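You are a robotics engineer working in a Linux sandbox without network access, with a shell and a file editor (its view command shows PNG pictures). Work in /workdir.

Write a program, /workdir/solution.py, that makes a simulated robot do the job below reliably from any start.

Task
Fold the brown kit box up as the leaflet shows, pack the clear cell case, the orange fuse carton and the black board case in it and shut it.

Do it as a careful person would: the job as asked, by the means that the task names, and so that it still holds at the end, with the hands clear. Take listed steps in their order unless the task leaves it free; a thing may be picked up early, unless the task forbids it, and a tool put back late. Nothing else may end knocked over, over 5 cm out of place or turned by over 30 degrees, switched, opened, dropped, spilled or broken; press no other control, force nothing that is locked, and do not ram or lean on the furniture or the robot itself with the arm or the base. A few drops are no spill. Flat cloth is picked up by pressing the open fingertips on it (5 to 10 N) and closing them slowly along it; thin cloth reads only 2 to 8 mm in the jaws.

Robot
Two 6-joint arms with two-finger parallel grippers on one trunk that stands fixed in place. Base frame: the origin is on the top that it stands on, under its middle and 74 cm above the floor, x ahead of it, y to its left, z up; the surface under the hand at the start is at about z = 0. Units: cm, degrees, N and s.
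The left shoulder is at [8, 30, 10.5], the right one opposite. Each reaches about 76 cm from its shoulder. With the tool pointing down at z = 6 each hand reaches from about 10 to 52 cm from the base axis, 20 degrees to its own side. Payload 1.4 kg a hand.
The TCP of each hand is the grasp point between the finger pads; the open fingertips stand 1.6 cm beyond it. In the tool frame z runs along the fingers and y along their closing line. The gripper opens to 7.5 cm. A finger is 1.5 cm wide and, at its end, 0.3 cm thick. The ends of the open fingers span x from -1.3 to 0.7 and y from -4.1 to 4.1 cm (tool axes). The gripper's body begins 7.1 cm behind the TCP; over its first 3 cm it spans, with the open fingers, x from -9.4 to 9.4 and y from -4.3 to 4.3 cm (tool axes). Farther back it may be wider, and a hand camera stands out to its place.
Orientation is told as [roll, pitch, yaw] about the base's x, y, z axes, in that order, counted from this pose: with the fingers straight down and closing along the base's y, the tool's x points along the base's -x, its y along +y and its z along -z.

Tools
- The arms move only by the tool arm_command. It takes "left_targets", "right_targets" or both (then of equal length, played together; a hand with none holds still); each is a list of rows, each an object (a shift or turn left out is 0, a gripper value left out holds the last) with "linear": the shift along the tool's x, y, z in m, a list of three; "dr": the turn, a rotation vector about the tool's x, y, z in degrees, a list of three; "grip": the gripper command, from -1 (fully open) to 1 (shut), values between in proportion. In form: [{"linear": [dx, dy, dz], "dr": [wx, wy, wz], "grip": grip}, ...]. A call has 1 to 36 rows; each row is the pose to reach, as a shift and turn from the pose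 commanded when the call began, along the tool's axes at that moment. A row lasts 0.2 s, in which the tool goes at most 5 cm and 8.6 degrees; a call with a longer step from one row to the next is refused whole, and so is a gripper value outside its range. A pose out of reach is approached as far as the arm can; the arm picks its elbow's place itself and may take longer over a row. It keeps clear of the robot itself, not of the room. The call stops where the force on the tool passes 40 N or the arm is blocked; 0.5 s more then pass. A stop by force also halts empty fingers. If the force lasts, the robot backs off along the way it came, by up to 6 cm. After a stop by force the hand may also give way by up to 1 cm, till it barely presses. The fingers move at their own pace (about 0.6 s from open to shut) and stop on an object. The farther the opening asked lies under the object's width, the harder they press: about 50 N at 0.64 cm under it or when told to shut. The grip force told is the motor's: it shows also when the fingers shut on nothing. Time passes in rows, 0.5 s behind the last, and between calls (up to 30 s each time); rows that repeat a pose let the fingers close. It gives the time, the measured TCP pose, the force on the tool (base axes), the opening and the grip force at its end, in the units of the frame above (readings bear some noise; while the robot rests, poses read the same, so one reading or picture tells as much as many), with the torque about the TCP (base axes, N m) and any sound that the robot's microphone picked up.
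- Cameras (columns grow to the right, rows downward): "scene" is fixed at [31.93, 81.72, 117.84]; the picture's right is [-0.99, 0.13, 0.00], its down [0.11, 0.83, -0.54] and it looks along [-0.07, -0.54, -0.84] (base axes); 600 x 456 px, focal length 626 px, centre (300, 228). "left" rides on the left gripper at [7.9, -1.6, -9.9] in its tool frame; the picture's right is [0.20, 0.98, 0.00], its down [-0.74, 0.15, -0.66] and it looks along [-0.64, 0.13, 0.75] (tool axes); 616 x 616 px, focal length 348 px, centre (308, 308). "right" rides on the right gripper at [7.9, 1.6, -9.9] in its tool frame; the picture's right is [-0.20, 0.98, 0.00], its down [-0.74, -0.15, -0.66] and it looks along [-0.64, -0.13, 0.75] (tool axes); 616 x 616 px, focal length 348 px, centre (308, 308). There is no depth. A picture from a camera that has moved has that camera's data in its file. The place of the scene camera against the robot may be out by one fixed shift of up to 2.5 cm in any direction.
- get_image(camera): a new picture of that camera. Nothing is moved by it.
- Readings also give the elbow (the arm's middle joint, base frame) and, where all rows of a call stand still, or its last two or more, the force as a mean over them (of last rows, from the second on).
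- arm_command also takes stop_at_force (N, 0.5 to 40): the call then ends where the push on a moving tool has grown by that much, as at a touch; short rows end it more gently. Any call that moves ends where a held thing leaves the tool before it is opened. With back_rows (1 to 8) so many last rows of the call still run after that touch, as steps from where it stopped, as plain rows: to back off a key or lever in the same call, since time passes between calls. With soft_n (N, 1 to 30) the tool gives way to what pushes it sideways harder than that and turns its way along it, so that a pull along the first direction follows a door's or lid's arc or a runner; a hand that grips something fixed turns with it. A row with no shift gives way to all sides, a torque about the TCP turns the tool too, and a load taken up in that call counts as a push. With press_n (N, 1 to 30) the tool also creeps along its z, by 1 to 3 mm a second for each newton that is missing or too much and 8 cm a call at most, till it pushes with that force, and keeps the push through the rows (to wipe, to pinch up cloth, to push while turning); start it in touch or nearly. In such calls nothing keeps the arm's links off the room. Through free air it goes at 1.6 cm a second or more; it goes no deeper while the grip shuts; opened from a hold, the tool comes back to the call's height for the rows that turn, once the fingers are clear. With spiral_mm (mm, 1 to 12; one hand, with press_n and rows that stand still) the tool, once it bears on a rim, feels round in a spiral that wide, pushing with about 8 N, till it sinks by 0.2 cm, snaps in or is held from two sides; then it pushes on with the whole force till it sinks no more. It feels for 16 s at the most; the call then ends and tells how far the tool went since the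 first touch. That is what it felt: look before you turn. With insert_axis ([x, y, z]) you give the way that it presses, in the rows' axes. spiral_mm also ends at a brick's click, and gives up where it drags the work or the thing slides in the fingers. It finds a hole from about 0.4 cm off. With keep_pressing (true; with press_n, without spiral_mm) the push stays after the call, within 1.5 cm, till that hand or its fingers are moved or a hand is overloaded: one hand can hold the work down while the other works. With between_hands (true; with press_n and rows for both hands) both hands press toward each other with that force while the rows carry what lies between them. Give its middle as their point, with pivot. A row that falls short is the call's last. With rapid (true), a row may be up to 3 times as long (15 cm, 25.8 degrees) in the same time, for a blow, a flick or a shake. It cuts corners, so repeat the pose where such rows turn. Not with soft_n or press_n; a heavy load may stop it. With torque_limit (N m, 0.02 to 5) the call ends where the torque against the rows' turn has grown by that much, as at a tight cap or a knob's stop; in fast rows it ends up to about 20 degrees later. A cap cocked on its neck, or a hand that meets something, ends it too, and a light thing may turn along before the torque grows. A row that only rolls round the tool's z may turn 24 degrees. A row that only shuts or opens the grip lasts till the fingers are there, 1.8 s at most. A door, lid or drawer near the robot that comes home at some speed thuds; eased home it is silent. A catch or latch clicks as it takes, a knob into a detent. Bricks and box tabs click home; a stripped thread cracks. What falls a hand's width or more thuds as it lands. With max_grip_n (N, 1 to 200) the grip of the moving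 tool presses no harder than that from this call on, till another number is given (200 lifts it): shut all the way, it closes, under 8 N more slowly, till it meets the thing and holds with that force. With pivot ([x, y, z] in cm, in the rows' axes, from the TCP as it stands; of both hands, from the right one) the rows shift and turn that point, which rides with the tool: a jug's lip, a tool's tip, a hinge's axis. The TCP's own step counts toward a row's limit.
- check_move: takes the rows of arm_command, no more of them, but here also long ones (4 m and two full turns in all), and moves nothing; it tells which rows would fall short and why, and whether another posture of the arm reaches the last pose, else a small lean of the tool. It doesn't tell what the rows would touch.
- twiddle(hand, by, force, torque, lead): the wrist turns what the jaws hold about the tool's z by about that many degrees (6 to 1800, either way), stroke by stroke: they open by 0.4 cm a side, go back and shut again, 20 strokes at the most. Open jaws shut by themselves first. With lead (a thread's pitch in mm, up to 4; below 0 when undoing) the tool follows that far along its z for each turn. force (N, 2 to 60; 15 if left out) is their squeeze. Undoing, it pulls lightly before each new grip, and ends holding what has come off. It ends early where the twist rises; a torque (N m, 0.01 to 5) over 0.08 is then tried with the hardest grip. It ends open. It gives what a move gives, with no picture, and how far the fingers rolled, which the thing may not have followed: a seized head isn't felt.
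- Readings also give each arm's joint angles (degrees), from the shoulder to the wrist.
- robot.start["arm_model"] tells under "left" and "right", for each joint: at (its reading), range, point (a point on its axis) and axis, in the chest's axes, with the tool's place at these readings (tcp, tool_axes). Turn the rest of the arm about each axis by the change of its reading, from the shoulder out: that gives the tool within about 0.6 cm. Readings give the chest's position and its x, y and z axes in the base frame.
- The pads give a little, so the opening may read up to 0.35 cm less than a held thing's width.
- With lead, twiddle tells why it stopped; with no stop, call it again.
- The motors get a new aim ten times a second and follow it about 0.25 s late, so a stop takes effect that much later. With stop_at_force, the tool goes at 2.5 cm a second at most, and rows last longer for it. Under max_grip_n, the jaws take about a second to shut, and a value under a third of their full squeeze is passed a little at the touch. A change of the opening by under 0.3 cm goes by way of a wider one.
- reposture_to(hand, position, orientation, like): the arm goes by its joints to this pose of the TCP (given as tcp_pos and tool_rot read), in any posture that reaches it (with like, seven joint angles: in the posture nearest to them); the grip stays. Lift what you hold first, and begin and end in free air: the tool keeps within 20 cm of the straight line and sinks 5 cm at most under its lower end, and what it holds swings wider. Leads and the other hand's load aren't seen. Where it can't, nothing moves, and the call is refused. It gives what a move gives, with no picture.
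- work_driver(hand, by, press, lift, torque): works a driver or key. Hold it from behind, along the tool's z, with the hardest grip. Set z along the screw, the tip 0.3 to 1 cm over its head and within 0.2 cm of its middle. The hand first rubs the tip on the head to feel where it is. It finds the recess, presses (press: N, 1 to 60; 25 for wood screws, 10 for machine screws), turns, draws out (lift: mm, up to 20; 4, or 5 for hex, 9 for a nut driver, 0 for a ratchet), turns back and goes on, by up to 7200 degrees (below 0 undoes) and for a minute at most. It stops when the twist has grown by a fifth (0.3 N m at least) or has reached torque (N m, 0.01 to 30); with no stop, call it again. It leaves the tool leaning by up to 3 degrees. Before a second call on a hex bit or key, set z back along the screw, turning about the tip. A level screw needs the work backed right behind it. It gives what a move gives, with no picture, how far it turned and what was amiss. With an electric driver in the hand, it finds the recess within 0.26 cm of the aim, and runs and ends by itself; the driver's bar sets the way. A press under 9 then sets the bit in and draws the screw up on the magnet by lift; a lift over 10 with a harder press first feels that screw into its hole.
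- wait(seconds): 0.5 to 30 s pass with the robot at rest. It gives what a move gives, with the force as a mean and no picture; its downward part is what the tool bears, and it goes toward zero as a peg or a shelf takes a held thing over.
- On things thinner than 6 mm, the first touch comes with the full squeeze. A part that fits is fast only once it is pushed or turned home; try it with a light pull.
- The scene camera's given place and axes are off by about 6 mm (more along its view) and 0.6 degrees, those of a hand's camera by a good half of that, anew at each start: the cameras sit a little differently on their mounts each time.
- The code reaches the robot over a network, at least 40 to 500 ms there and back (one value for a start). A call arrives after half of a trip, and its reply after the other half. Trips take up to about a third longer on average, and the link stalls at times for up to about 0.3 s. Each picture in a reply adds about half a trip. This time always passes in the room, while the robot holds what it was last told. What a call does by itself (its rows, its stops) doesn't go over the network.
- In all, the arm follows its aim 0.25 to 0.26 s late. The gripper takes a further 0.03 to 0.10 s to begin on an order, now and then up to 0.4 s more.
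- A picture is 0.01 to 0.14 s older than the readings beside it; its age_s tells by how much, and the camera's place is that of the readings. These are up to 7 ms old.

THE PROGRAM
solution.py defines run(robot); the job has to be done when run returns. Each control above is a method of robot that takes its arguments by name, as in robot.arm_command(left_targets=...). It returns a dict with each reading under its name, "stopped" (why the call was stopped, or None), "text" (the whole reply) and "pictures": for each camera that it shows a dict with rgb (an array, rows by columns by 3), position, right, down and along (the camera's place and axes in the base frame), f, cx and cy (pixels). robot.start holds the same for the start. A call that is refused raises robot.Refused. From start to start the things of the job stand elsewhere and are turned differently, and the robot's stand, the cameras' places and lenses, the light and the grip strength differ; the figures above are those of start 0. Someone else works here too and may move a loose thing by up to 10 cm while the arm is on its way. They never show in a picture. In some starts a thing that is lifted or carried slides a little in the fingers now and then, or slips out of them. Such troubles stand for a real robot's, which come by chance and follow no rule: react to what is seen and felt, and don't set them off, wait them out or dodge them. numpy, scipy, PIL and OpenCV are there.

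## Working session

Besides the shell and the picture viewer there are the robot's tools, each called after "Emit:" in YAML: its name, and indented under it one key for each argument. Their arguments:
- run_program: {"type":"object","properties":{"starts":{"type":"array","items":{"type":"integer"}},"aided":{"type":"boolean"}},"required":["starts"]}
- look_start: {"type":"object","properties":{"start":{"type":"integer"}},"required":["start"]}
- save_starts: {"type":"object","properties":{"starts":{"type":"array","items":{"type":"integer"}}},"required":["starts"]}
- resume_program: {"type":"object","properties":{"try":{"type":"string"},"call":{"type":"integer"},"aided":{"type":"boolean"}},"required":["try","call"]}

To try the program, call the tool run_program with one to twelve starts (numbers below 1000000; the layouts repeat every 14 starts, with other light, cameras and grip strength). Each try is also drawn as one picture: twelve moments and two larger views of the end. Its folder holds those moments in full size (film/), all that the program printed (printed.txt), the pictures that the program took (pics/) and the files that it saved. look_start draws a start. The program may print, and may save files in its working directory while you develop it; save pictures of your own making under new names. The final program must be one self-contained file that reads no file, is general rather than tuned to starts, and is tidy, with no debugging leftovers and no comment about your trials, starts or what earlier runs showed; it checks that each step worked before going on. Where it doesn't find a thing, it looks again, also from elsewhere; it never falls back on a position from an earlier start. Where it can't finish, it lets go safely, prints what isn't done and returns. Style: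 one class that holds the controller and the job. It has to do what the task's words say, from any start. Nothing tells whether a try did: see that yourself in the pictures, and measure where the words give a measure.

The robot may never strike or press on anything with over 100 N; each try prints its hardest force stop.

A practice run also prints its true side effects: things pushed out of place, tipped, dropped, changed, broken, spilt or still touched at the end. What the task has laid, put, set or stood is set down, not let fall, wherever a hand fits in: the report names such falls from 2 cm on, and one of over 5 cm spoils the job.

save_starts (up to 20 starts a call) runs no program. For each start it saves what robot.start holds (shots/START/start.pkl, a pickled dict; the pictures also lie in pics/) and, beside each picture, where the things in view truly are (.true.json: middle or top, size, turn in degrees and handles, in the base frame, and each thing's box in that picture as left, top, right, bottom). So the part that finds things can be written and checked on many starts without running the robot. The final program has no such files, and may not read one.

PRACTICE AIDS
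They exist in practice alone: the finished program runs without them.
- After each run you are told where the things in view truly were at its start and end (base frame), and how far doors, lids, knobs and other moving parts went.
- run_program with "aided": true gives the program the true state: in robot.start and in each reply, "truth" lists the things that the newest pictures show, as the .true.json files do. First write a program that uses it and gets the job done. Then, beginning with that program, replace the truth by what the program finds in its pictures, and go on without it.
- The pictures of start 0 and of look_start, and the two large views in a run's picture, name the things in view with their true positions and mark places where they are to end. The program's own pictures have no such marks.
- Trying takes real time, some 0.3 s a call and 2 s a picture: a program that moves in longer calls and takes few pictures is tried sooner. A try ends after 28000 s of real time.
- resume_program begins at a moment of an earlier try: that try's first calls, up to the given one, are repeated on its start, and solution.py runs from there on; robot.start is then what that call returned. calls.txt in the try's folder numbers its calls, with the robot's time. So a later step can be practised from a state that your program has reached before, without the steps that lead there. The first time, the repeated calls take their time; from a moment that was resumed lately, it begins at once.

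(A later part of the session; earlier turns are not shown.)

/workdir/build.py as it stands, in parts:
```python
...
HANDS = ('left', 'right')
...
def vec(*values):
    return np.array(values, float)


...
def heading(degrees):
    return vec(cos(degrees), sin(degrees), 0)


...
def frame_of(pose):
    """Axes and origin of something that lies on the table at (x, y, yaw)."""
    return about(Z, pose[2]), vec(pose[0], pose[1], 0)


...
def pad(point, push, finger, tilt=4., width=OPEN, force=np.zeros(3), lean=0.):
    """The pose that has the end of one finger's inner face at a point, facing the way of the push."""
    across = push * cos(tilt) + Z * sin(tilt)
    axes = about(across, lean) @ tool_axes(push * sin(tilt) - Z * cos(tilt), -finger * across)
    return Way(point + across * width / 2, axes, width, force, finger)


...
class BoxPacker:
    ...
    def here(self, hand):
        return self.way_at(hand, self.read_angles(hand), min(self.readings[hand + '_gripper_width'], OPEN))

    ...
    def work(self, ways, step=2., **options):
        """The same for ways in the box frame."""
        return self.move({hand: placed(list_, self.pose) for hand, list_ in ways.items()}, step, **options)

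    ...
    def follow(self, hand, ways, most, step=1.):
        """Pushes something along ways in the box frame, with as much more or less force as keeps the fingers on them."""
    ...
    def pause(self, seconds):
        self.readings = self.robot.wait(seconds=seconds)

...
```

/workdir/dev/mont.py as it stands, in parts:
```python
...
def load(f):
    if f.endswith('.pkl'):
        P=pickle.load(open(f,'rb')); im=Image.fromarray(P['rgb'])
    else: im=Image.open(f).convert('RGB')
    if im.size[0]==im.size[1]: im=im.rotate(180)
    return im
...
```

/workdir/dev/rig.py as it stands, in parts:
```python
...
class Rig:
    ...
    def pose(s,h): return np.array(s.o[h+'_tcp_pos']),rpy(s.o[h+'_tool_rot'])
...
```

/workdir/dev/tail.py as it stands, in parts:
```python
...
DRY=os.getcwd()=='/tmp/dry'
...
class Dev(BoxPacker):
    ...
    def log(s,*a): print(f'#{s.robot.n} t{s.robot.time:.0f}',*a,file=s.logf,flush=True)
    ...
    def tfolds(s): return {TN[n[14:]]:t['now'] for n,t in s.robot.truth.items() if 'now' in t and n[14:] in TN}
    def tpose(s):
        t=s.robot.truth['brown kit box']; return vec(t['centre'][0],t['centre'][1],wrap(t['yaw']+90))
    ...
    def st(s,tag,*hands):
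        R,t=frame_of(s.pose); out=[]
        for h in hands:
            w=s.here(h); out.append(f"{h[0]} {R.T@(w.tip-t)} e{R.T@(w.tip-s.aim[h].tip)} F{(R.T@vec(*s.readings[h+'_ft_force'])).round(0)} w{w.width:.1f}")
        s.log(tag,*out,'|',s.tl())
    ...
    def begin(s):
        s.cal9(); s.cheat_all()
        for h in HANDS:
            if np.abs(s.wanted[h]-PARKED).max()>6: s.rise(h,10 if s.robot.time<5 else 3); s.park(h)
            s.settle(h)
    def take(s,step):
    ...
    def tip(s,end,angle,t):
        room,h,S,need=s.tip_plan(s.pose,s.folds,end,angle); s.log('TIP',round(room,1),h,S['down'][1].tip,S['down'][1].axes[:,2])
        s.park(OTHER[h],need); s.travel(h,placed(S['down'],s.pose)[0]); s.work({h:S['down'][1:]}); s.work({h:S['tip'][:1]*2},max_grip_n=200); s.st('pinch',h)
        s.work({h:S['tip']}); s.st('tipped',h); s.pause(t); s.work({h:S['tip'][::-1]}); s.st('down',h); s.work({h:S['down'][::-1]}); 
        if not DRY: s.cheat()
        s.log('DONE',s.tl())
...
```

```bash
cd /workdir; cat src/40_shift.py dev/tail.py exp/e8.py dev/build.sh dev/why.py dev/dry.py dev/st.py
```

```text
    # ------------------------------------------------------------ moving the box and the things about
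    def table_room(self, shape, poses, points):
        """Least gap, at each pose, between a thing's points and the trunk, the arms' bases, fixed things and points."""
        world = shape @ inverse(about(Z, poses[:, 2])) + (poses * vec(1, 1, 0))[:, None]
        gap = np.hypot(world[..., 0], world[..., 1]) - 5.5
        bases = np.hypot(world[..., 0] - 6, np.maximum(np.abs(np.abs(world[..., 1]) - 30) - 6, 0)) - 4.5
        gap = np.where(shape[:, 2] > .8, np.minimum(gap, bases), gap)
        for normals, offsets in self.blocks:
            gap = np.minimum(gap, (world @ normals.T - offsets).max(-1))
        gap = gap.min(1)
        if len(points):
            gap = np.minimum(gap, gaps(world, np.zeros(len(shape)), points, np.zeros(len(points))) - .7)
        return gap

    def box_route(self, goal):
        """Poses that take the box to a goal with as much room as can be had on a short way."""
        shape, start = box_points((0, 0, 0), self.folds)[::2], self.pose
        things = self.obstacles('box') * vec(1, 1, 0)
        ends = self.table_room(shape, np.array([start, goal]), things)
        turn, best = wrap(goal[2] - start[2]), (-np.inf, None)
        for attempt in range(300):
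            end = vec(goal[0], goal[1], start[2] + turn - (360 * np.sign(turn) if abs(turn) > 130 and attempt % 2 else 0))
            stops = [start + (end - start) * self.random.random() + self.random.normal(size=3) * vec(6, 6, 15)
                     for _ in range(0 if attempt < 2 else 1 + attempt % 3 // 2)]
            poses = glide([start, *sorted(stops, key=lambda p: abs(p[2] - start[2])), end], 5)
            gone = np.arange(len(poses))
            needed = np.minimum(2.5, np.minimum(ends[0] + .2 * gone, ends[1] + .2 * gone[::-1]))
            score = 25 * min((self.table_room(shape, poses[::2], things) - needed[::2]).min(), 0) - len(poses)
            if score > best[0]:
                best = score, poses
            if attempt == 1 and best[0] == -len(best[1]):
                break
        return best[1]

    def box_grips(self):
        """Ways to take hold of the box: a standing side between the jaws, or else two fingertips on flat card."""
        standing = [SIDE[hand] for hand in HANDS if self.folds.get(hand + ' side', 0) > 55]
        if standing:
            return [Way(vec(0, 9.3 * side, 1.7), about(Y, lean) @ tool_axes(-Z, closing * Y), 3.5)
                    for side in standing for closing in (1, -1) for lean in (0, 20, -20, 35, -35)]
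        places = [(vec(x, y, CARD), X) for x, y in ((0, 11), (0, -11), (17, 10.2), (17, -10.2))]
        places += [(vec(x, 0, CARD), Y) for x in (-12.7, -8.3, 8.3, 23.5)]
        return [Way(place, about(line, lean) @ tool_axes(-Z, closing * line), OPEN, -12 * Z)
                for place, line in places for closing in (1, -1) for lean in (0, 20, -20)]

    def shift_box(self, goal):
        """Slides the box over the table to a pose, taking hold as often as it needs."""
        for _ in range(12):
            if np.linalg.norm((self.pose - goal)[:2]) < 1.2 and abs(wrap(self.pose[2] - goal[2])) < 3.5:
                return
            poses, best = self.box_route(goal), (0, None, None, None)
            for hand in HANDS:
                for grip in self.box_grips():
                    room = self.rate(hand, riding(grip, poses))[0]
                    room[0] = min(room[0], self.rate(hand, riding(grip._replace(tip=grip.tip + 5 * Z), poses[:1]))[0][0])
                    count = np.argmin(np.r_[room, 0] > .7)
                    score = count + min(room[:count].min(), 3) / 2 - 10 * (1 + grip.axes[2, 2]) if count > 1 else 0
                    if score > best[0]:
                        best = score, hand, grip, poses[:count]
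            if best[1] is None:
                raise Trouble('no hand can move the box')
            self.slide(*best[1:])
        raise Trouble('the box does not get to its place')

    def slide(self, hand, grip, poses):
        pinch = not grip.force.any()
        above = grip._replace(tip=grip.tip + 5 * Z, force=0 * Z)
        self.clear_away(OTHER[hand])
        self.travel(hand, placed([above], self.pose)[0])
        if not self.box_is_there(hand):
            return
        held = grip._replace(width=0.) if pinch else grip
        self.work({hand: [grip._replace(force=0 * Z), held, held]}, 1.5, max_grip_n=30)
        poses = poses - poses[0] + self.pose
        for first in range(0, len(poses) - 1, 5):
            ways = [placed([held], pose)[0] for pose in poses[first:first + 6]]
            pull = 0 if pinch else 4
            ways = [way._replace(force=way.force + pull * (way.tip - last.tip) / max(np.linalg.norm(way.tip - last.tip), .5))
                    for last, way in zip(ways, ways[1:])]
            moved = self.move({hand: ways + [ways[-1]._replace(force=held.force)]}, 1.5)
            self.pose = expected = poses[first:first + 6][-1]
            self.find_box(hand)
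            if not moved or np.linalg.norm((self.pose - expected)[:2]) > 2 or abs(wrap(self.pose[2] - expected[2])) > 6:
                break
        now = self.aim[hand]._replace(width=grip.width, force=0 * Z)
        self.move({hand: [now, now, now._replace(tip=now.tip + 5 * Z)]})
        self.find_box(hand)

    def carry_plan(self, name, goal):
        """The hand, the grip and the poses on the way that take a thing to a goal, or None."""
        start, size, best = self.items[name], ITEMS[name].size, (.5, None)
        points = self.obstacles(name)
        tall, shape = points[points[:, 2] > 5], item_points(name, (0, 0, 0)) + 4 * Z
        for attempt in range(60):
            stop = (start + goal) / 2 + self.random.normal(size=3) * (attempt > 0) * (5 + attempt / 4)
            for turn in wrap(goal[2] - start[2]) + vec(0, 180, -180):
                stop[2] = start[2] + turn / 2
                poses = glide([start, stop, vec(goal[0], goal[1], start[2] + turn)], 0, 3, 8)
                if self.table_room(shape, poses, tall).min() < 1:
                    continue
                for hand in HANDS:
                    for closing in (1, -1):
                        for lean in (0, 15, -15, 28, -28):
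                            grip = Way(Z * max(.8, size[2] - 1.6), about(Y, lean) @ tool_axes(-Z, closing * Y), size[1])
                            room = self.rate(hand, riding(grip, poses[[0, -1]]), tall)[0].min()
                            if room > best[0]:
                                room = min(room, self.rate(hand, riding(grip._replace(tip=grip.tip + 5.5 * Z), poses), tall)[0].min())
                            score = min(room, 2) - abs(lean) / 60 - len(poses) / 200
                            if score > best[0]:
                                best = score, (hand, grip, poses)
            if best[0] > 1 - attempt / 40 and best[1]:
                break
        return best[1]

    def carry(self, name, goal, floor=0., spread_=3.):
        """Picks a thing up and sets it down at a goal; tells whether it was still in the jaws there."""
        plan = self.carry_plan(name, goal)
        if plan is None:
            raise Trouble(f'no hand can carry the {name}')
        hand, grip, poses = plan

        def at(pose, height, width):
            return placed([grip._replace(tip=grip.tip + height * Z, width=width)], pose)[0]

        self.clear_away(OTHER[hand])
        self.travel(hand, at(poses[0], 5.5, OPEN))
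        self.move({hand: [at(poses[0], 0, OPEN)]})
        self.move({hand: [at(poses[0], 0, 0)] * 2}, max_grip_n=25)
        self.move({hand: [at(pose, 5.5, 0) for pose in poses] + [at(poses[-1], floor, 0)]}, 2.5)
        self.move({hand: [at(poses[-1], floor, grip.width + spread_), at(poses[-1], 6, grip.width + spread_)]})
        self.items[name] = poses[-1]

    def clear_away(self, hand):
        if np.abs(self.wanted[hand] - PARKED).max() > 5:
            self.park(hand)


import pickle, time, os
DRY=os.getcwd()=='/tmp/dry'
np.set_printoptions(precision=1,suppress=True,linewidth=170)
TN={'left side':'left side','right side':'right side','front wall':'front','wall top':'rim','inner wall':'inner','back wall':'back','lid':'lid','lid flap':'flap','left lid wing':'left wing','right lid wing':'right wing',**{f'{a} {b} ear':f'{a} {b} ear' for a in HANDS for b in ('front','back')}}
def short(n): return ''.join(w[0] for w in n.split()).upper() if ' ' in n else n
class Spy:
    def __init__(s,r,g): s.r=r; s.g=g; s.start=r.start; s.Refused=r.Refused; s.n=0; s.truth={}; s.note(r.start)
    def note(s,o):
        s.time=o.get('time_s',getattr(s,'time',0))
        for t in o.get('truth') or []: s.truth[t['name']]=t
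    def __getattr__(s,k):
        def f(**kw):
            s.n+=1; o=getattr(s.r,k)(**kw); s.note(o)
            if k in('arm_command','wait','reposture_to'):
                extra=[l for l in o['text'].split('\n') if l and not l.startswith(('time_s','left_','right_','chest','left joints allow','right joints allow'))]
                if extra or o['stopped']: s.g.log('    !',o['stopped'],[e[:200] for e in extra])
            return o
        return f
class Dev(BoxPacker):
    def __init__(s,robot):
        s.strict=True; s.logf=open('log.txt','w'); super().__init__(Spy(robot,s))
    def log(s,*a): print(f'#{s.robot.n} t{s.robot.time:.0f}',*a,file=s.logf,flush=True)
    def send(s,paths,**kw):
        ok=super().send(paths,**kw)
        if not ok and s.strict: s.log('FAILED',{h:(p[0][0],p[0][-1]) for h,p in paths.items()},s.tl()); raise Trouble('move failed')
        return ok
    def lag(s,h,push):
        b,c=super().lag(h,push)
        if DRY: return -SLACK,c
        if s.__dict__.get('chatty'): s.st(f'  f{np.linalg.norm(s.aim[h].force):.1f} lag{b:.1f}',h)
        return b,c
    def cal9(s):
        for h in HANDS:
            x=pickle.load(open(f'/workdir/dev/cal9_{h}.pkl','rb'))['x']; e=s.errors[h]
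            e[:6]=x[:6]; e[6:12]=x[12:18]; e[12:15]=x[30:33]; e[15:18]=x[33:36]/5; e[18:21]=x[24:27]; s.aim[h]=s.here(h)
    def tfolds(s): return {TN[n[14:]]:t['now'] for n,t in s.robot.truth.items() if 'now' in t and n[14:] in TN}
    def tpose(s):
        t=s.robot.truth['brown kit box']; return vec(t['centre'][0],t['centre'][1],wrap(t['yaw']+90))
    def cheat(s,pic=True):
        if pic: s.robot.get_image(camera='scene')
        s.pose=s.tpose(); s.folds=s.tfolds()
    def tl(s):
        t=s.robot.truth.get('brown kit box')
        if not t: return ''
        return s.changed()+f" box{s.tpose()}"+(f" tilt{t['tilt']} z{t['centre'][2]}" if t['tilt'] or t['centre'][2]>.25 else '')
    def changed(s):
        now=s.tfolds(); old=s.__dict__.setdefault('seen',{}); out=[]
            if abs(v-old.get(k,0))>1.5: out.append(f'{short(k)}={v:.0f}'); old[k]=v
        return ' '.join(out)
    def st(s,tag,*hands):
        R,t=frame_of(s.pose); out=[]
        for h in hands:
            w=s.here(h); out.append(f"{h[0]} {R.T@(w.tip-t)} e{R.T@(w.tip-s.aim[h].tip)} F{(R.T@vec(*s.readings[h+'_ft_force'])).round(0)} w{w.width:.1f}")
        s.log(tag,*out,'|',s.tl())
    def shot(s,c,name):
        P=s.robot.get_image(camera=c)['pictures'][c]; cv2.imwrite(name+'.png',P['rgb'][::-1,::-1,::-1] if c!='scene' else P['rgb'][...,::-1])
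    # stand-ins for the eyes
    def cheat_all(s):
        s.cheat(); T=s.robot.truth
        s.items={n:vec(*T[n]['centre'][:2],T[n]['yaw']+90) for n in ITEMS if n in T}
        s.blocks=[block(T[n]['centre'],T[n]['yaw'],T[n]['size'],sl) for n,sl in (('leaflet',22),('parts bin',0)) if n in T]
    def box_is_there(s,hand): return True
    def find_box(s,hand):
        want=s.pose
        if not DRY: s.cheat(False)
        s.log('found',hand,'wanted',want,'is',s.pose)
    def slide(s,hand,grip,poses):
        s.log('slide',hand,grip.tip,grip.axes[:,2],len(poses)); super().slide(hand,grip,poses)
    def begin(s):
        s.cal9(); s.cheat_all()
        for h in HANDS:
            if np.abs(s.wanted[h]-PARKED).max()>6: s.rise(h,10 if s.robot.time<5 else 3); s.park(h)
            s.settle(h)
    def take(s,step):
        f={k:v for k,v in s.folds.items() if k!=step}
        room,hand,stages,hold=s.best_plan(s.pose,s.options(step),f)
        w=next(iter(stages.values()))[0]; s.log('PLAN',step,round(room,1),hand,'x',w.axes[:,0],w.finger,'hold',hold.tip,hold.axes[:,2])
        o=OTHER[hand]; s.clear_away(hand); s.hold=hold
        if hold is not None:
            up=hold._replace(tip=hold.tip+HOVER,force=0*Z); s.travel(o,placed([up],s.pose)[0])
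            s.work({o:[up._replace(tip=hold.tip+Z),hold._replace(force=0*Z),hold]},1.2); s.st('hold',o)
        first=next(iter(stages.values()))[0]
        s.travel(hand,placed([first],s.pose)[0])
        return hand,o,stages
    def done(s,hand,**folds):
        s.rise(OTHER[hand],3.5); s.park(hand)
        if DRY: s.folds.update(folds)
        else: s.cheat()
        s.log('DONE',s.tl())
    def slipped(s,h):
        f=s.aim[h].force*vec(1,1,0); return not DRY and (s.here(h).tip-s.aim[h].tip)@unit(f)>2.2
    def prise(s,h,o,S,need=1):
        for k in range(5):
            s.work({h:S['down']},1.5); s.work({h:S['bite']},.5); s.st('bite',h)
            if not s.slipped(h):
                s.work({h:S['lift']},.2 if k else .12); s.st('lift',h)
                if not s.slipped(h):
                    if k>=need: return True
                    s.pause(2.5)
            s.work({h:S['let go']},1.5); s.st('let go',h)
        raise Trouble('prise')
    def crease(s,h,S,t,most=14):
        o=OTHER[h]
        s.follow(h,S['sweep'],most); s.st('sweep',h); s.pause(t/2); s.st('held',h); s.pause(t/2); s.st('held',h); s.work({h:S['back']},1); s.st('back',h)
    def tip(s,end,angle,t):
        room,h,S,need=s.tip_plan(s.pose,s.folds,end,angle); s.log('TIP',round(room,1),h,S['down'][1].tip,S['down'][1].axes[:,2])
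        s.park(OTHER[h],need); s.travel(h,placed(S['down'],s.pose)[0]); s.work({h:S['down'][1:]}); s.work({h:S['tip'][:1]*2},max_grip_n=200); s.st('pinch',h)
        s.work({h:S['tip']}); s.st('tipped',h); s.pause(t); s.work({h:S['tip'][::-1]}); s.st('down',h); s.work({h:S['down'][::-1]}); 
        if not DRY: s.cheat()
        s.log('DONE',s.tl())
def guarded(f):
    def run(robot):
        try: f(robot)
        except Trouble as e: print('TROUBLE',e); open('log.txt','a').write(f'TROUBLE {e}\n')
    return run
@guarded
def run(robot):
    g=Dev(robot); g.begin()
    if DRY: g.pose=vec(21.3,4,89); g.folds={'left side':90,'right side':90,'front':12,**{f'{a} {b} ear':90 for a in HANDS for b in ('front','back')}}; g.items={}
    h,o,S=g.take('front'); g.strict=False
    g.work({h:S['under']+S['raise']},1.)
    g.work({h:S['pinch']},max_grip_n=30)
    g.work({h:S['bend']},.7); g.st('bend',h); g.pause(2)
    g.work({h:S['behind']}); g.st('behind',h)
    for w in S['roll']: g.work({h:[w]},.7); g.st('roll',h)
    g.chatty=True; g.follow(h,S['tuck']+S['home'],17,.6)
    g.pause(2); g.st('home',h)
    g.work({h:S['off'][:1]*2}); g.st('open',h); g.pause(2); g.st('open',h)
#!/bin/bash
# build.sh [experiment.py]: with an experiment, adds the dev tail
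cd /workdir
if [ -n "$1" ]; then cat src/[0-8]*.py dev/tail.py "$1" > solution.py; else cat src/*.py > solution.py; fi
python3 -c "import ast;ast.parse(open('solution.py').read())"
exec(open('/workdir/dev/load.py').read())
def mk(k=9):
    g=BoxPacker(Fake(k)); g.blocks=blocks_of(truths(k))
    if k==9:
        for h in HANDS:
            x=pickle.load(open(f'/workdir/dev/cal9_{h}.pkl','rb'))['x']; e=g.errors[h]
            e[:6]=x[:6]; e[6:12]=x[12:18]; e[12:15]=x[30:33]; e[15:18]=x[33:36]/5; e[18:21]=x[24:27]
    return g
def why(g,hand,stages,pose,full=False):
    for k,ws in stages.items():
        rows=stacked(placed(ws,pose)); r,_=g.rate(hand,rows); q=g.angles(hand,rows.tip,rows.axes)[0]; led=q+g.strain(hand,q,rows)
        i=r.argmin(); print(' ',k,r.round(1),'q',q[i].round(0),'led',led[i].round(0))
def terms(g,hand,ways,pose):
    rows=stacked(placed(ways,pose)); q,reach=g.angles(hand,rows.tip,rows.axes); led=q+g.strain(hand,q,rows); true=q+g.errors[hand][:6]
    m=np.minimum(np.minimum(led,q)-LIMITS[0],LIMITS[1]-np.maximum(led,q))/3
    T={f'j{k}':m[:,k] for k in range(6)}; T['stiff']=(np.minimum(q[:,2],led[:,2])-25)/3; T['reach']=reach*5
    mid=balls(hand,true,rows.width); T['body']=np.minimum(g.body_room(hand,mid),g.body_room(hand,balls(hand,led,rows.width)))
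    T['table']=(mid[:,WRIST:-4,2]-BALLS[WRIST:-4,4]).min(-1); T['all']=g.rate(hand,rows)[0]+.01
    k=min(T,key=lambda k:T[k].min()); return round(float(T[k].min()),1),k,int(T[k].argmin())
"""dry run of solution.py on a purely kinematic stand-in: python3 dev/dry.py START"""
import sys,os,pickle,json,glob,runpy,numpy as np
from scipy.spatial.transform import Rotation as Rot
D=np.diag([-1.,1,-1])
class Fake:
    class Refused(Exception): pass
    def __init__(s,k):
        s.start=pickle.load(open(f'/workdir/shots/{k}/start.pkl','rb')); s.o={k:v for k,v in s.start.items()}
        T={}
        for f in glob.glob(f'/workdir/shots/{k}/pics/*.true.json'):
            J=json.load(open(f))
            for t in (J if isinstance(J,list) else J['things']): T[t['name']]=t
        s.start['truth']=s.o['truth']=list(T.values()); s.o['stopped']=None; s.o['text']=''; s.dry=True
    def arm_command(s,**kw):
        for h in ('left','right'):
            rows=kw.get(h+'_targets')
            if not rows: continue
            assert len(rows)<=36
            p=np.array(s.o[h+'_tcp_pos']); R=Rot.from_euler('xyz',s.o[h+'_tool_rot'],degrees=True).as_matrix()@D
            L=np.array([[0,0,0]]+[r['linear'] for r in rows])*100; assert np.linalg.norm(np.diff(L,axis=0),axis=1).max()<5,'step'
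            A=Rot.from_rotvec([[0,0,0]]+[r['dr'] for r in rows],degrees=True); assert (A[:-1].inv()*A[1:]).magnitude().max()<np.radians(8.6),'turn'
            s.o[h+'_tcp_pos']=list(p+R@L[-1]); s.o[h+'_tool_rot']=list(Rot.from_matrix(R@A[-1].as_matrix()@D).as_euler('xyz',degrees=True))
            s.o[h+'_gripper_width']=(1-rows[-1]['grip'])*3.75; n=len(rows)
        s.o['time_s']+=.2*n+.5
        return dict(s.o)
    def reposture_to(s,hand,position,orientation,like=None): s.o[hand+'_tcp_pos']=position; s.o[hand+'_tool_rot']=orientation; return dict(s.o)
    def wait(s,seconds): s.o['time_s']+=seconds; return dict(s.o)
    def get_image(s,camera): return dict(s.o)
    def check_move(s,**kw): return dict(s.o)
os.makedirs('/tmp/dry',exist_ok=True); os.chdir('/tmp/dry')
runpy.run_path('/workdir/solution.py')['run'](Fake(int(sys.argv[1])))
exec(open('/workdir/dev/load.py').read())
g=BoxPacker(Fake(0))
g.blocks=[b for k in (0,3,6,9,10) for b in blocks_of(truths(k))]
S={'left side':80,'right side':80}; Ea={f'{a} {b} ear':80 for a in HANDS for b in ('front','back')}; Fr={'front':90,'rim':90,'inner':90}
steps={'left side':{'right side':80},'right side':{'left side':80},**{e:{**S,**{k:80 for k in Ea if k!=e}} for e in Ea},'front':{**S,**Ea},'back':{**S,**Ea,**Fr},'left wing':{**S,**Ea,**Fr,'right wing':90},'right wing':{**S,**Ea,**Fr,'left wing':90},'flap':{**S,**Ea,**Fr,'left wing':90,'right wing':90},'shut':{}}
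O={s:g.options(s) for s in steps}
def flat_room(pose,f={}):
    P=box_points(pose,f)
    return min(np.hypot(P[:,0],P[:,1]).min()-5.5,*[(P@n.T-o).max(1).min() for n,o in g.blocks])
def ev(pose):
    a,b=flat_room(pose),flat_room(pose,{**S,**Ea,**Fr})
    return [g.best_plan(pose,O[s],f)[:2] if (a if k<7 else b)>0 else (-9,None) for k,(s,f) in enumerate(steps.items())]
if __name__=='__main__':
  t=time.time()
  for pose in [(27,14,-120),(24,16,-105),(24,10,-100),(25,2,-90),(25,10,70)]:
    print(pose,round(flat_room(pose),1),' '.join(f'{(h or "-")[0]}{r:.1f}' for r,h in ev(pose)))
  print(time.time()-t)
```

```bash
cd /workdir; d=runs/054_start9; ls $d; cut -c1-170 $d/log.txt | grep -v found | sed 's/ box\[.*//' | tail -32; python3 - <<'E'
import json,glob
f=sorted(glob.glob('/workdir/shots/9/pics/*scene.true.json'))[0]
J=json.load(open(f))
T=J if isinstance(J,list) else J['things']
for t in T:
    if 'box' in t['name'] and any(k in t['name'] for k in ('inner','wall top','front wall')) or t['name']=='brown kit box': print(t)
E
```

```text
calls.txt
film
film.png
log.txt
pics
printed.txt
solution.py
#3 t737 PLAN front 1.4 right x [0. 1. 0.] -1 hold [3.5 0.  0.3] [-0.5 -0.3 -0.8]
#5 t744 hold l [ 3.9  0.8 -0.6] e[ 0.4  0.8 -0.9] F[-2. -3. 17.] w0.0 | LBE=93 RBE=90 LS=90 RS=89 front=12 LFE=92 RFE=92
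#9 t758 bend r [-10.4  -0.6   0.8] e[-0.1 -0.  -0.2] F[1. 2. 7.] w0.2 | inner=8 rim=76 front=6
#11 t765 behind r [-16.   -0.7   4.3] e[-0.  -0.1  0.1] F[1. 2. 4.] w3.9 | inner=1 rim=41 front=31
#12 t766 roll r [-14.3  -0.5   4.5] e[-0.1  0.1 -0.1] F[-6.  4. -3.] w3.9 | 
#13 t768 roll r [-12.4  -0.6   5.8] e[ 0.  -0.  -0.3] F[-5.  2. -2.] w3.9 | front=40
#14 t769 roll r [-10.   -0.7   6.7] e[ 0.3 -0.1 -0.2] F[-5.  3. -2.] w3.9 | rim=45 front=56
#15 t771 roll r [-7.9 -0.7  6.8] e[ 0.3 -0.1 -0.2] F[-6.  3. -2.] w3.9 | rim=51 front=70
#16 t772 roll r [-6.  -0.7  6.2] e[ 0.3 -0.1 -0.3] F[-7.  3.  1.] w3.9 | inner=4 rim=61 front=81
#17 t773 roll r [-5.1 -0.8  5. ] e[ 0.2 -0.2 -0.4] F[-4.  2.  2.] w3.9 | inner=7 rim=73 front=86
#18 t774   f6.1 lag-0.5 r [-5.2 -0.8  4.4] e[-0.1 -0.2 -0.5] F[ 2. -2.  5.] w3.9 | rim=84
#19 t776   f6.7 lag-0.7 r [-5.4 -0.8  3.8] e[-0.5 -0.2 -0.7] F[ 1. -2.  6.] w4.0 | inner=9 rim=96 front=83
#20 t777   f5.7 lag-0.3 r [-5.5 -0.8  3.7] e[-0.5 -0.2 -0.1] F[-2.  1.  4.] w4.0 | 
#21 t778   f6.3 lag-0.1 r [-5.5 -0.8  3.6] e[-0.5 -0.2  0.3] F[-2.  2.  6.] w4.0 | inner=14
#22 t779   f6.4 lag0.2 r [-5.6 -0.8  3.4] e[-0.3 -0.2  0.5] F[-1.  1.  6.] w4.0 | inner=20 rim=93 LFE=90 RFE=90
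#23 t780   f7.1 lag0.0 r [-5.8 -0.9  2.8] e[-0.3 -0.3  0.3] F[2. 0. 5.] w4.0 | inner=40 rim=87 front=85
#24 t781   f7.6 lag-0.6 r [-6.4 -1.   2. ] e[-0.6 -0.4 -0.2] F[ 6. -1.  4.] w4.0 | inner=58 rim=90 front=87
#25 t782   f7.2 lag-0.3 r [-6.5 -1.   1.9] e[-0.3 -0.4 -0.1] F[ 6. -1.  4.] w4.0 | inner=59
#26 t783   f7.3 lag-0.3 r [-6.9 -1.   1.7] e[-0.3 -0.4 -0.1] F[11. -2.  4.] w4.0 | inner=62 rim=96
#27 t784   f8.2 lag0.1 r [-6.9 -1.1  1.6] e[ 0.1 -0.5  0. ] F[12. -2.  6.] w4.0 | 
#28 t785   f9.7 lag0.5 r [-7.1 -1.1  1.5] e[ 0.5 -0.5  0.1] F[14. -2.  4.] w4.0 | 
#29 t786   f14.7 lag0.2 r [-7.3 -1.2  1.5] e[ 0.2 -0.6  0. ] F[16. -1.  7.] w4.1 | 
#30 t789 home r [-7.3 -1.2  1.5] e[ 0.2 -0.6  0. ] F[16.  0.  7.] w4.1 | 
#31 t790 open r [-5.8 -0.8  1.9] e[ 0.7 -0.2  0.3] F[-4.  3. -0.] w4.0 | inner=51 rim=90
#32 t793 open r [-5.8 -0.8  1.9] e[ 0.7 -0.2  0.3] F[-4.  2.  1.] w4.0 | 
{'name': 'brown kit box', 'centre': [20.9, -14.1, 0.2], 'size': [18.3, 12.8, 0.3], 'yaw': 139.0, 'tilt': 0, 'foot_top_z': [0.0, 0.3], 'box': [223, 228, 286, 291]}
{'name': 'brown kit box front wall', 'centre': [26.4, -7.8, 0.2], 'moves': 'turns', 'axis': [0.75, -0.66, 0.0], 'pivot': [25.1, -9.3, 0.2], 'now': -0.0, 'shut_open': [90.0, 0.0], 'box': [206, 234, 229, 294]}
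{'name': 'brown kit box wall top', 'centre': [27.9, -6.1, 0.2], 'moves': 'turns', 'axis': [0.75, -0.66, 0.0], 'pivot': [27.7, -6.4, 0.2], 'now': -0.0, 'shut_open': [90.0, 0.0], 'box': [204, 236, 211, 293]}
{'name': 'brown kit box inner wall', 'centre': [29.4, -4.4, 0.2], 'handles': [[30.1, -3.6, 0.2]], 'moves': 'turns', 'axis': [0.75, -0.66, 0.0], 'pivot': [28.1, -5.9, 0.2], 'now': 0.0, 'shut_open': [90.0, 0.0], 'box': [187, 237, 208, 294]}
```

```bash
cd /workdir; sed -n '270,290p' runs/054_start9/calls.txt | cut -c1-120; cat > exp/e11.py <<'E'
@guarded
def run(robot):
    g=Dev(robot); g.begin()
    if DRY: g.pose=vec(21.3,4,89); g.folds={'left side':90,'right side':90,'front':12,**{f'{a} {b} ear':90 for a in HANDS for b in ('front','back')}}; g.items={}
    h,o,S=g.take('front'); g.strict=False
    g.work({h:S['under']+S['raise']},1.)
    g.work({h:S['pinch']},max_grip_n=30)
    g.work({h:S['bend']},.7); g.pause(2)
    g.work({h:S['behind']})
    g.work({h:S['roll']},.7); g.st('roll',h)
    g.follow(h,S['tuck']+S['home'][:1],12,.6); g.st('tucked',h)
    f=S['home'][0].finger; y=S['home'][0].tip[1]
    def P(x,z,fx,fz,w=4.,tilt=7): return pad(vec(x,y,z),-X,f,tilt,w,vec(fx,0,fz))
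    def T(tag):
        g.st(tag,h)
        if DRY: return
        R,t=frame_of(g.tpose()); I=g.robot.truth['brown kit box inner wall']; F=g.tfolds()
        g.log('     ',[F[k] for k in('front','rim','inner')],[(R.T@(vec(*p)-t)).round(2).tolist() for p in (I['pivot'],I['handles'][0])])
    T('start')
    for fx,fz in ((-10,0),(-14,2),(-18,4),(-22,4)):
        g.work({h:[P(-5.5,1.5,fx,fz)]*2},.5); T(f'push {fx} {fz}')
    g.work({h:[P(-5.5,1.5,-8,0)]*2},.5); T('ease')
    g.work({h:[P(-5.5,1.5,-8,0,1.6)]*2},.5); T('near')
    for n in (10,20,40):
        g.work({h:[P(-5.5,1.5,-4,0,1.2)._replace(width=0.)]*3},.5,max_grip_n=n); T(f'grip {n}')
    for fz in (-5,-10,-18):
        g.work({h:[P(-5.5,1.5,-4,fz,1.2)._replace(width=0.)]*3},.5,max_grip_n=15); T(f'down {fz}')
    g.work({h:[P(-5.5,1.5,-4,0,1.2)._replace(width=3.)]*3},.5); T('open'); g.pause(2); T('open')
E
dev/build.sh exp/e11.py; export OMP_NUM_THREADS=1; python3 dev/dry.py 9; tail -3 /tmp/dry/log.txt | cut -c1-150
```

```text
270 770.7 s arm_command
271 772.0 s arm_command
272 773.3 s arm_command
273 774.4 s arm_command
274 775.5 s arm_command
275 776.7 s arm_command
276 777.8 s arm_command
277 778.9 s arm_command
278 780.0 s arm_command
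279 780.9 s arm_command
280 781.8 s arm_command
281 782.7 s arm_command
282 783.8 s arm_command
283 784.9 s arm_command
284 786.0 s arm_command
285 788.6 s wait
286 790.5 s arm_command
287 793.2 s wait
#37 t58 down -18 r [-8.8 -1.  -1.9] e[-2.7 -0.4 -3.5] F[ 1. -1. -0.] w0.0 |  box[  20.9  -14.1 -131. ]
#38 t61 open r [-8.8  0.1  1.5] e[-2.7  0.7 -0.1] F[ 1. -1. -0.] w3.0 |  box[  20.9  -14.1 -131. ]
#39 t63 open r [-8.8  0.1  1.5] e[-2.7  0.7 -0.1] F[ 1. -1. -0.] w3.0 |  box[  20.9  -14.1 -131. ]
```

Emit:
resume_program:
  try: "053_start9"
  call: 255
  aided: true

```text
start 9: the program ran to its end; ended at 802 s after 35 calls; force stops 0; side effects: kit box is still touched; kit box inner is still touched; picture: runs/055_start9/film.png
truly, at the start (base frame, cm): brown kit box middle [20.9, -14.1, 0.2], turned 139.0 degrees; clear cell case middle [0.9, -11.5, 1.2], turned 148.0 degrees; brown kit box inside top [20.8, -14.3, 0.3], turned 139.0 degrees; orange fuse carton middle [20.2, 21.5, 1.4], turned -114.0 degrees; black board case middle [10.8, -47.2, 1.1], turned 38.0 degrees; parts bin middle [53.5, 35.0, 6.3], turned -90.0 degrees; brown kit box left side middle [29.2, -21.5, 0.2], turned to 0.0 degrees (shut 90.0, open 0.0); brown kit box left front ear middle [34.8, -15.1, 0.2], turned to 0.0 degrees (shut 90.0, open 0.0); brown kit box left back ear middle [23.7, -27.7, 0.2], turned to 0.0 degrees (shut 90.0, open 0.0); leaflet middle [54.7, -15.6, 13.3], turned -85.0 degrees; brown kit box left lid wing middle [17.6, -33.2, 0.2], turned to 0.0 degrees (shut 90.0, open 0.0); brown kit box front wall middle [26.4, -7.8, 0.2], turned to -0.0 degrees (shut 90.0, open 0.0); brown kit box back wall middle [15.3, -20.4, 0.2], turned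 to -0.0 degrees (shut 90.0, open 0.0); brown kit box wall top middle [27.9, -6.1, 0.2], turned to -0.0 degrees (shut 90.0, open 0.0); brown kit box inner wall middle [29.4, -4.4, 0.2], turned to 0.0 degrees (shut 90.0, open 0.0); brown kit box lid middle [10.2, -26.3, 0.2], turned to -0.0 degrees (shut 90.0, open 0.0)
truly, at the end (base frame, cm): brown kit box middle [21.0, 2.3, 0.1], turned -2.0 degrees; clear cell case middle [21.6, -48.1, 1.2], turned 30.0 degrees; brown kit box inside top [21.0, 2.5, 0.3], turned -2.0 degrees; orange fuse carton middle [31.6, -42.1, 1.4], turned -180.0 degrees; black board case middle [10.8, -47.2, 1.1], turned 38.0 degrees; brown kit box inner wall middle [20.8, -2.7, 2.5], turned to 72.2 degrees (shut 90.0, open 0.0); brown kit box wall top middle [20.8, -3.9, 4.1], turned to 81.3 degrees (shut 90.0, open 0.0); brown kit box front wall middle [20.8, -4.2, 2.1], turned to 87.1 degrees (shut 90.0, open 0.0); brown kit box back wall middle [21.2, 10.7, 0.2], turned to 0.2 degrees (shut 90.0, open 0.0); brown kit box left back ear middle [14.2, 8.5, 2.1], turned to 92.7 degrees (shut 90.0, open 0.0); brown kit box right back ear middle [28.1, 8.2, 2.1], turned to 89.3 degrees (shut 90.0, open 0.0); brown kit box right side middle [30.1, 2.0, 2.1], turned to 89.3 degrees (shut 90.0, open 0.0); brown kit box left side middle [11.8, 2.6, 2.1], turned to 90.1 degrees (shut 90.0, open 0.0); brown kit box lid middle [21.5, 18.5, 0.2], turned to -0.2 degrees (shut 90.0, open 0.0); brown kit box left lid wing middle [11.3, 19.1, 0.2], turned to 0.5 degrees (shut 90.0, open 0.0); leaflet middle [54.9, -15.6, 13.3], turned -86.0 degrees
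truly, parts that move: brown kit box left side turns from 90 (shut) to 0 (open) degrees: 0 at the start, 0 to 90.3 on the way, 90.1 at the end; brown kit box left front ear turns from 90 (shut) to 0 (open) degrees: 0 at the start, 0 to 93.4 on the way, 89.4 at the end; brown kit box left back ear turns from 90 (shut) to 0 (open) degrees: 0 at the start, 0 to 93 on the way, 92.7 at the end; brown kit box left lid wing turns from 90 (shut) to 0 (open) degrees: 0 at the start, 0 to 0.6 on the way, 0.5 at the end; brown kit box front wall turns from 90 (shut) to 0 (open) degrees: -0 at the start, -0 to 90.8 on the way, 87.1 at the end; brown kit box back wall turns from 90 (shut) to 0 (open) degrees: -0 at the start, -0 to 0.2 on the way, 0.2 at the end; brown kit box wall top turns from 90 (shut) to 0 (open) degrees: -0 at the start, -0 to 95.5 on the way, 81.3 at the end; brown kit box inner wall turns from 90 (shut) to 0 (open) degrees: 0 at the start, 0 to 78.8 on the way, 72.2 at the end
```

```bash
cd /workdir; d=$(ls -d runs/* | tail -1); cut -c1-170 $d/log.txt | grep -v found | sed 's/ box\[.*//'
```

```text
#3 t737 PLAN front 1.4 right x [0. 1. 0.] -1 hold [3.5 0.  0.3] [-0.5 -0.3 -0.8]
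#5 t743 hold l [ 4.   0.8 -0.6] e[ 0.5  0.8 -0.9] F[-0. -0. 20.] w0.0 | LBE=93 RBE=90 LS=90 RS=89 front=12 LFE=92 RFE=92
#12 t769 roll r [-5.2 -0.7  5.1] e[ 0.1 -0.1 -0.4] F[-5.  2.  1.] w4.0 | inner=7 rim=73 front=86
#21 t779 tucked r [-6.9 -1.   1.7] e[-0.4 -0.4 -0. ] F[10. -1.  4.] w4.0 | inner=63 rim=95 front=88 LFE=89 RFE=89
#21 t779 start r [-6.9 -1.   1.7] e[-0.4 -0.4 -0. ] F[10. -1.  4.] w4.0 | 
#21 t779       [88.3, 95.1, 62.6] [[-5.9, -0.0, 4.0], [-4.6, 0.02, 1.2]]
#22 t780 push -10 0 r [-7.3 -1.1  1.9] e[ 0.1 -0.5  0.1] F[15. -3.  1.] w4.0 | 
#22 t780       [88.3, 94.6, 63.2] [[-5.8, -0.0, 4.0], [-4.6, -0.08, 1.2]]
#23 t781 push -14 2 r [-8.  -1.   2.3] e[-0.5 -0.4  0.5] F[16. -2.  2.] w4.1 | 
#23 t781       [88.3, 94.5, 63.4] [[-5.9, 0.1, 4.0], [-4.6, 0.02, 1.2]]
#24 t783 push -18 4 r [-9.3 -0.9  3. ] e[-1.8 -0.3  1.2] F[15. -2.  4.] w4.1 | inner=68 rim=91
#24 t783       [88.2, 91.1, 68.5] [[-5.9, -0.01, 4.1], [-4.7, -0.06, 1.3]]
#25 t784 push -22 4 r [-9.5 -0.9  2.8] e[-2.  -0.3  1.1] F[16. -1.  5.] w4.1 | 
#25 t784       [88.2, 91.1, 68.5] [[-5.9, -0.01, 4.1], [-4.7, -0.06, 1.3]]
#26 t786 ease r [-9.1 -0.6  3. ] e[-1.6 -0.   1.2] F[ 6. -3.  8.] w4.0 | 
#26 t786       [88.2, 91.0, 68.5] [[-5.8, -0.0, 4.1], [-4.7, -0.06, 1.3]]
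#27 t787 near r [-7.9 -0.4  2.6] e[-1.6  0.2  1. ] F[1. 1. 4.] w1.7 | 
#27 t787       [88.2, 90.5, 69.4] [[-5.9, -0.01, 4.1], [-4.7, 0.04, 1.3]]
#28 t789 grip 10 r [-7.7 -0.3  2.6] e[-1.6  0.3  1. ] F[-3.  0.  4.] w1.7 | 
#28 t789       [88.3, 90.5, 69.4] [[-5.8, -0.0, 4.1], [-4.7, 0.04, 1.3]]
#29 t790 grip 20 r [-7.7 -0.3  2.6] e[-1.6  0.3  1. ] F[-1. -1.  6.] w1.7 | 
#29 t790       [88.3, 90.4, 69.4] [[-5.8, -0.0, 4.1], [-4.7, 0.04, 1.3]]
#30 t792 grip 40 r [-7.6 -0.3  2.6] e[-1.5  0.3  1. ] F[-2. -0.  5.] w1.6 | inner=78 rim=82 front=91 LFE=93 RFE=93
#30 t792       [90.8, 82.1, 78.5] [[-5.7, 0.0, 4.1], [-4.7, 0.04, 1.3]]
#31 t793 down -5 r [-7.5 -0.3  2.5] e[-1.4  0.3  1. ] F[-0. -0. 10.] w1.6 | 
#31 t793       [90.8, 82.0, 78.7] [[-5.7, 0.0, 4.1], [-4.7, 0.04, 1.3]]
#32 t795 down -10 r [-7.4 -0.3  2.5] e[-1.3  0.3  0.9] F[-2.  1. 15.] w1.6 | 
#32 t795       [90.7, 82.0, 78.8] [[-5.7, 0.0, 4.1], [-4.7, 0.04, 1.3]]
#33 t796 down -18 r [-7.4 -0.4  2.4] e[-1.3  0.2  0.9] F[-1.  0. 23.] w1.6 | 
#33 t796       [90.7, 82.0, 78.8] [[-5.7, 0.0, 4.1], [-4.7, 0.04, 1.3]]
#34 t799 open r [-7.5 -0.3  1.5] e[-1.4  0.3 -0. ] F[ 2. -1. -0.] w3.1 | inner=72 front=87 LFE=89 RFE=89
#34 t799       [87.1, 81.3, 72.3] [[-5.9, -0.01, 4.2], [-4.5, 0.04, 1.5]]
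#35 t802 open r [-7.5 -0.3  1.5] e[-1.4  0.3 -0. ] F[ 2. -1.  0.] w3.1 | 
#35 t802       [87.1, 81.3, 72.2] [[-5.9, -0.01, 4.2], [-4.5, 0.04, 1.5]]
```

```bash
cd /workdir; python3 - <<'E'
s=open('exp/e11.py').read()
a=s.index("    for fx,fz in")
s=s[:a]+'''    g.pause(2)
    g.work({h:[P(-4.6,1.2,-7,0,2.4,4)]*2},.5); T('near')
    g.work({h:[P(-5.5,1.2,0,0,1.1,0)._replace(width=0.)]*4},.5,max_grip_n=200); T('grip')
    g.work({h:[P(-5.5,1.2,0,0,1.1,-6)._replace(width=0.)]*2},.5); T('grip -6'); g.pause(3); T('waited')
    for a in (0,7,14,20,26):
        g.work({h:[P(-5.5,1.1,0,-5,1.1+.03*a,a)._replace(width=0.)]*2},.5); T(f'roll {a}'); g.log('   tilt',np.degrees(np.arcsin(g.here(h).axes[:,2]@heading(g.pose[2]))))
    g.pause(3); T('waited')
    g.work({h:[P(-5.,1.2,0,0,3,10)]*3},.5); T('open'); g.pause(2); T('open')
'''
open('exp/e11.py','w').write(s)
E
dev/build.sh exp/e11.py; export OMP_NUM_THREADS=1; python3 dev/dry.py 9; tail -1 /tmp/dry/log.txt | cut -c1-150
```

```text
#38 t64 open r [-6.4 -0.7  1.6] e[ 0.1 -0.1  0.2] F[ 1. -1. -0.] w3.0 |  box[  20.9  -14.1 -131. ]
```

Emit:
resume_program:
  try: "053_start9"
  call: 255
  aided: true

```text
start 9: the program ran to its end; ended at 804 s after 34 calls; force stops 0; side effects: kit box is still touched; picture: runs/056_start9/film.png
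truly, at the start (base frame, cm): brown kit box middle [20.9, -14.1, 0.2], turned 139.0 degrees; clear cell case middle [0.9, -11.5, 1.2], turned 148.0 degrees; brown kit box inside top [20.8, -14.3, 0.3], turned 139.0 degrees; orange fuse carton middle [20.2, 21.5, 1.4], turned -114.0 degrees; black board case middle [10.8, -47.2, 1.1], turned 38.0 degrees; parts bin middle [53.5, 35.0, 6.3], turned -90.0 degrees; brown kit box left side middle [29.2, -21.5, 0.2], turned to 0.0 degrees (shut 90.0, open 0.0); brown kit box left front ear middle [34.8, -15.1, 0.2], turned to 0.0 degrees (shut 90.0, open 0.0); brown kit box left back ear middle [23.7, -27.7, 0.2], turned to 0.0 degrees (shut 90.0, open 0.0); leaflet middle [54.7, -15.6, 13.3], turned -85.0 degrees; brown kit box left lid wing middle [17.6, -33.2, 0.2], turned to 0.0 degrees (shut 90.0, open 0.0); brown kit box front wall middle [26.4, -7.8, 0.2], turned to -0.0 degrees (shut 90.0, open 0.0); brown kit box back wall middle [15.3, -20.4, 0.2], turned to -0.0 degrees (shut 90.0, open 0.0); brown kit box wall top middle [27.9, -6.1, 0.2], turned to -0.0 degrees (shut 90.0, open 0.0); brown kit box inner wall middle [29.4, -4.4, 0.2], turned to 0.0 degrees (shut 90.0, open 0.0); brown kit box lid middle [10.2, -26.3, 0.2], turned to -0.0 degrees (shut 90.0, open 0.0)
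truly, at the end (base frame, cm): brown kit box middle [21.2, 4.0, 0.1], turned -1.0 degrees; clear cell case middle [21.6, -48.1, 1.2], turned 30.0 degrees; brown kit box inside top [21.3, 4.2, 0.3], turned -1.0 degrees; orange fuse carton middle [31.6, -42.1, 1.4], turned -180.0 degrees; black board case middle [10.8, -47.2, 1.1], turned 38.0 degrees; brown kit box front wall middle [21.2, -2.4, 2.1], turned to 89.3 degrees (shut 90.0, open 0.0); brown kit box inner wall middle [21.2, -1.7, 2.2], turned to 96.1 degrees (shut 90.0, open 0.0); brown kit box wall top middle [21.2, -2.1, 4.1], turned to 82.8 degrees (shut 90.0, open 0.0); brown kit box back wall middle [21.4, 12.4, 0.2], turned to 0.6 degrees (shut 90.0, open 0.0); brown kit box left back ear middle [14.4, 10.1, 2.1], turned to 92.9 degrees (shut 90.0, open 0.0); brown kit box right back ear middle [28.3, 10.0, 2.1], turned to 89.4 degrees (shut 90.0, open 0.0); brown kit box left side middle [12.1, 4.1, 2.1], turned to 90.4 degrees (shut 90.0, open 0.0); brown kit box right side middle [30.4, 3.9, 2.1], turned to 89.4 degrees (shut 90.0, open 0.0); brown kit box lid middle [21.5, 20.2, 0.2], turned to -0.2 degrees (shut 90.0, open 0.0); brown kit box left lid wing middle [11.4, 20.6, 0.2], turned to 0.5 degrees (shut 90.0, open 0.0); leaflet middle [54.9, -15.6, 13.3], turned -86.0 degrees
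truly, parts that move: brown kit box left side turns from 90 (shut) to 0 (open) degrees: 0 at the start, 0 to 90.4 on the way, 90.4 at the end; brown kit box left front ear turns from 90 (shut) to 0 (open) degrees: 0 at the start, 0 to 91.9 on the way, 89.5 at the end; brown kit box left back ear turns from 90 (shut) to 0 (open) degrees: 0 at the start, 0 to 93 on the way, 92.9 at the end; brown kit box left lid wing turns from 90 (shut) to 0 (open) degrees: 0 at the start, 0 to 0.6 on the way, 0.5 at the end; brown kit box front wall turns from 90 (shut) to 0 (open) degrees: -0 at the start, -0 to 90.7 on the way, 89.3 at the end; brown kit box back wall turns from 90 (shut) to 0 (open) degrees: -0 at the start, -0 to 4.3 on the way, 0.6 at the end; brown kit box wall top turns from 90 (shut) to 0 (open) degrees: -0 at the start, -0 to 97.6 on the way, 82.8 at the end; brown kit box inner wall turns from 90 (shut) to 0 (open) degrees: 0 at the start, 0 to 112 on the way, 96.1 at the end
```

```bash
cd /workdir; d=$(ls -d runs/* | tail -1); cut -c1-170 $d/log.txt | grep -v found | sed 's/ box\[.*//' | tail -n +4
```

```text
#21 t779 tucked r [-6.9 -1.   1.8] e[-0.4 -0.4  0.1] F[10. -2.  4.] w4.0 | inner=59 rim=98 LFE=89 RFE=89
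#21 t779 start r [-6.9 -1.   1.8] e[-0.4 -0.4  0.1] F[10. -2.  4.] w4.0 | 
#21 t779       [88.3, 97.6, 58.9] [[-5.8, -0.0, 4.0], [-4.6, 0.02, 1.2]]
#23 t783 near r [-6.2 -0.9  1.8] e[-0.4 -0.3  0.5] F[ 9. -4.  4.] w2.4 | 
#23 t783       [88.3, 97.5, 59.0] [[-5.8, -0.0, 4.0], [-4.5, -0.08, 1.2]]
#24 t785 grip r [-6.  -0.7  2. ] e[ 0.  -0.1  0.8] F[ 3. -2.  4.] w0.9 | inner=111 rim=69 front=90
#24 t785       [90.0, 68.8, 111.2] [[-5.8, -0.0, 4.3], [-5.8, -0.0, 1.3]]
#25 t786 grip -6 r [-6.  -0.7  2. ] e[ 0.1 -0.1  0.9] F[ 5. -4.  6.] w1.0 | rim=64
#25 t786       [89.7, 64.5, 111.5] [[-5.8, -0.0, 4.3], [-5.6, 0.0, 1.3]]
#26 t790 waited r [-6.  -0.7  2. ] e[ 0.  -0.1  0.9] F[ 7. -4.  6.] w1.0 | 
#26 t790       [89.8, 64.5, 112.0] [[-5.8, -0.0, 4.3], [-5.6, 0.0, 1.3]]
#27 t791 roll 0 r [-6.1 -0.7  1.9] e[-0.  -0.1  0.8] F[-4.  3.  8.] w0.8 | inner=108 rim=73
#27 t791       [89.8, 72.6, 107.7] [[-5.8, -0.0, 4.3], [-5.8, -0.0, 1.2]]
#27 t791    tilt 0.30056027936984675
#28 t792 roll 7 r [-6.1 -0.7  1.8] e[ 0.1 -0.1  0.6] F[-8.  3.  6.] w1.0 | inner=102 rim=79
#28 t792       [90.7, 79.1, 101.5] [[-5.7, 0.0, 4.2], [-5.7, 0.0, 1.1]]
#28 t792    tilt -6.101143778377482
#29 t793     ! None ['heard: click, click']
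#29 t793 roll 14 r [-6.1 -0.7  2. ] e[ 0.1 -0.1  0.7] F[-11.   3.   6.] w1.2 | 
#29 t793       [90.7, 80.6, 100.1] [[-5.6, 0.0, 4.3], [-5.7, 0.0, 1.3]]
#29 t793    tilt -12.3541947191866
#30 t794 roll 20 r [-6.1 -0.7  2.2] e[ 0.2 -0.1  0.8] F[-8. -1.  7.] w1.3 | back=3 inner=99 rim=82
#30 t794       [90.7, 82.2, 98.6] [[-5.5, -0.1, 4.6], [-5.7, -0.1, 1.6]]
#30 t794    tilt -18.12369064112979
#31 t796 roll 26 r [-6.1 -0.6  2.5] e[ 0.2 -0.   1. ] F[-11.   3.   7.] w1.5 | 
#31 t796       [90.7, 83.1, 97.6] [[-5.4, -0.09, 4.9], [-5.7, -0.1, 1.9]]
#31 t796    tilt -23.48778804338825
#32 t800 waited r [-6.1 -0.6  2.5] e[ 0.2 -0.   1. ] F[-11.   2.   7.] w1.5 | 
#32 t800       [90.7, 83.1, 97.6] [[-5.4, 0.01, 4.9], [-5.7, 0.0, 1.9]]
#33 t801 open r [-6.5 -0.7  1.5] e[ 0.  -0.1 -0. ] F[ 5. -3.  0.] w3.0 | back=1 inner=96
#33 t801       [89.3, 82.8, 96.1] [[-5.8, -0.1, 4.1], [-5.7, -0.1, 1.1]]
#34 t804 open r [-6.5 -0.7  1.5] e[-0.  -0.1 -0. ] F[ 5. -2.  1.] w3.0 | 
#34 t804       [89.3, 82.8, 96.1] [[-5.8, -0.1, 4.1], [-5.7, -0.1, 1.1]]
```

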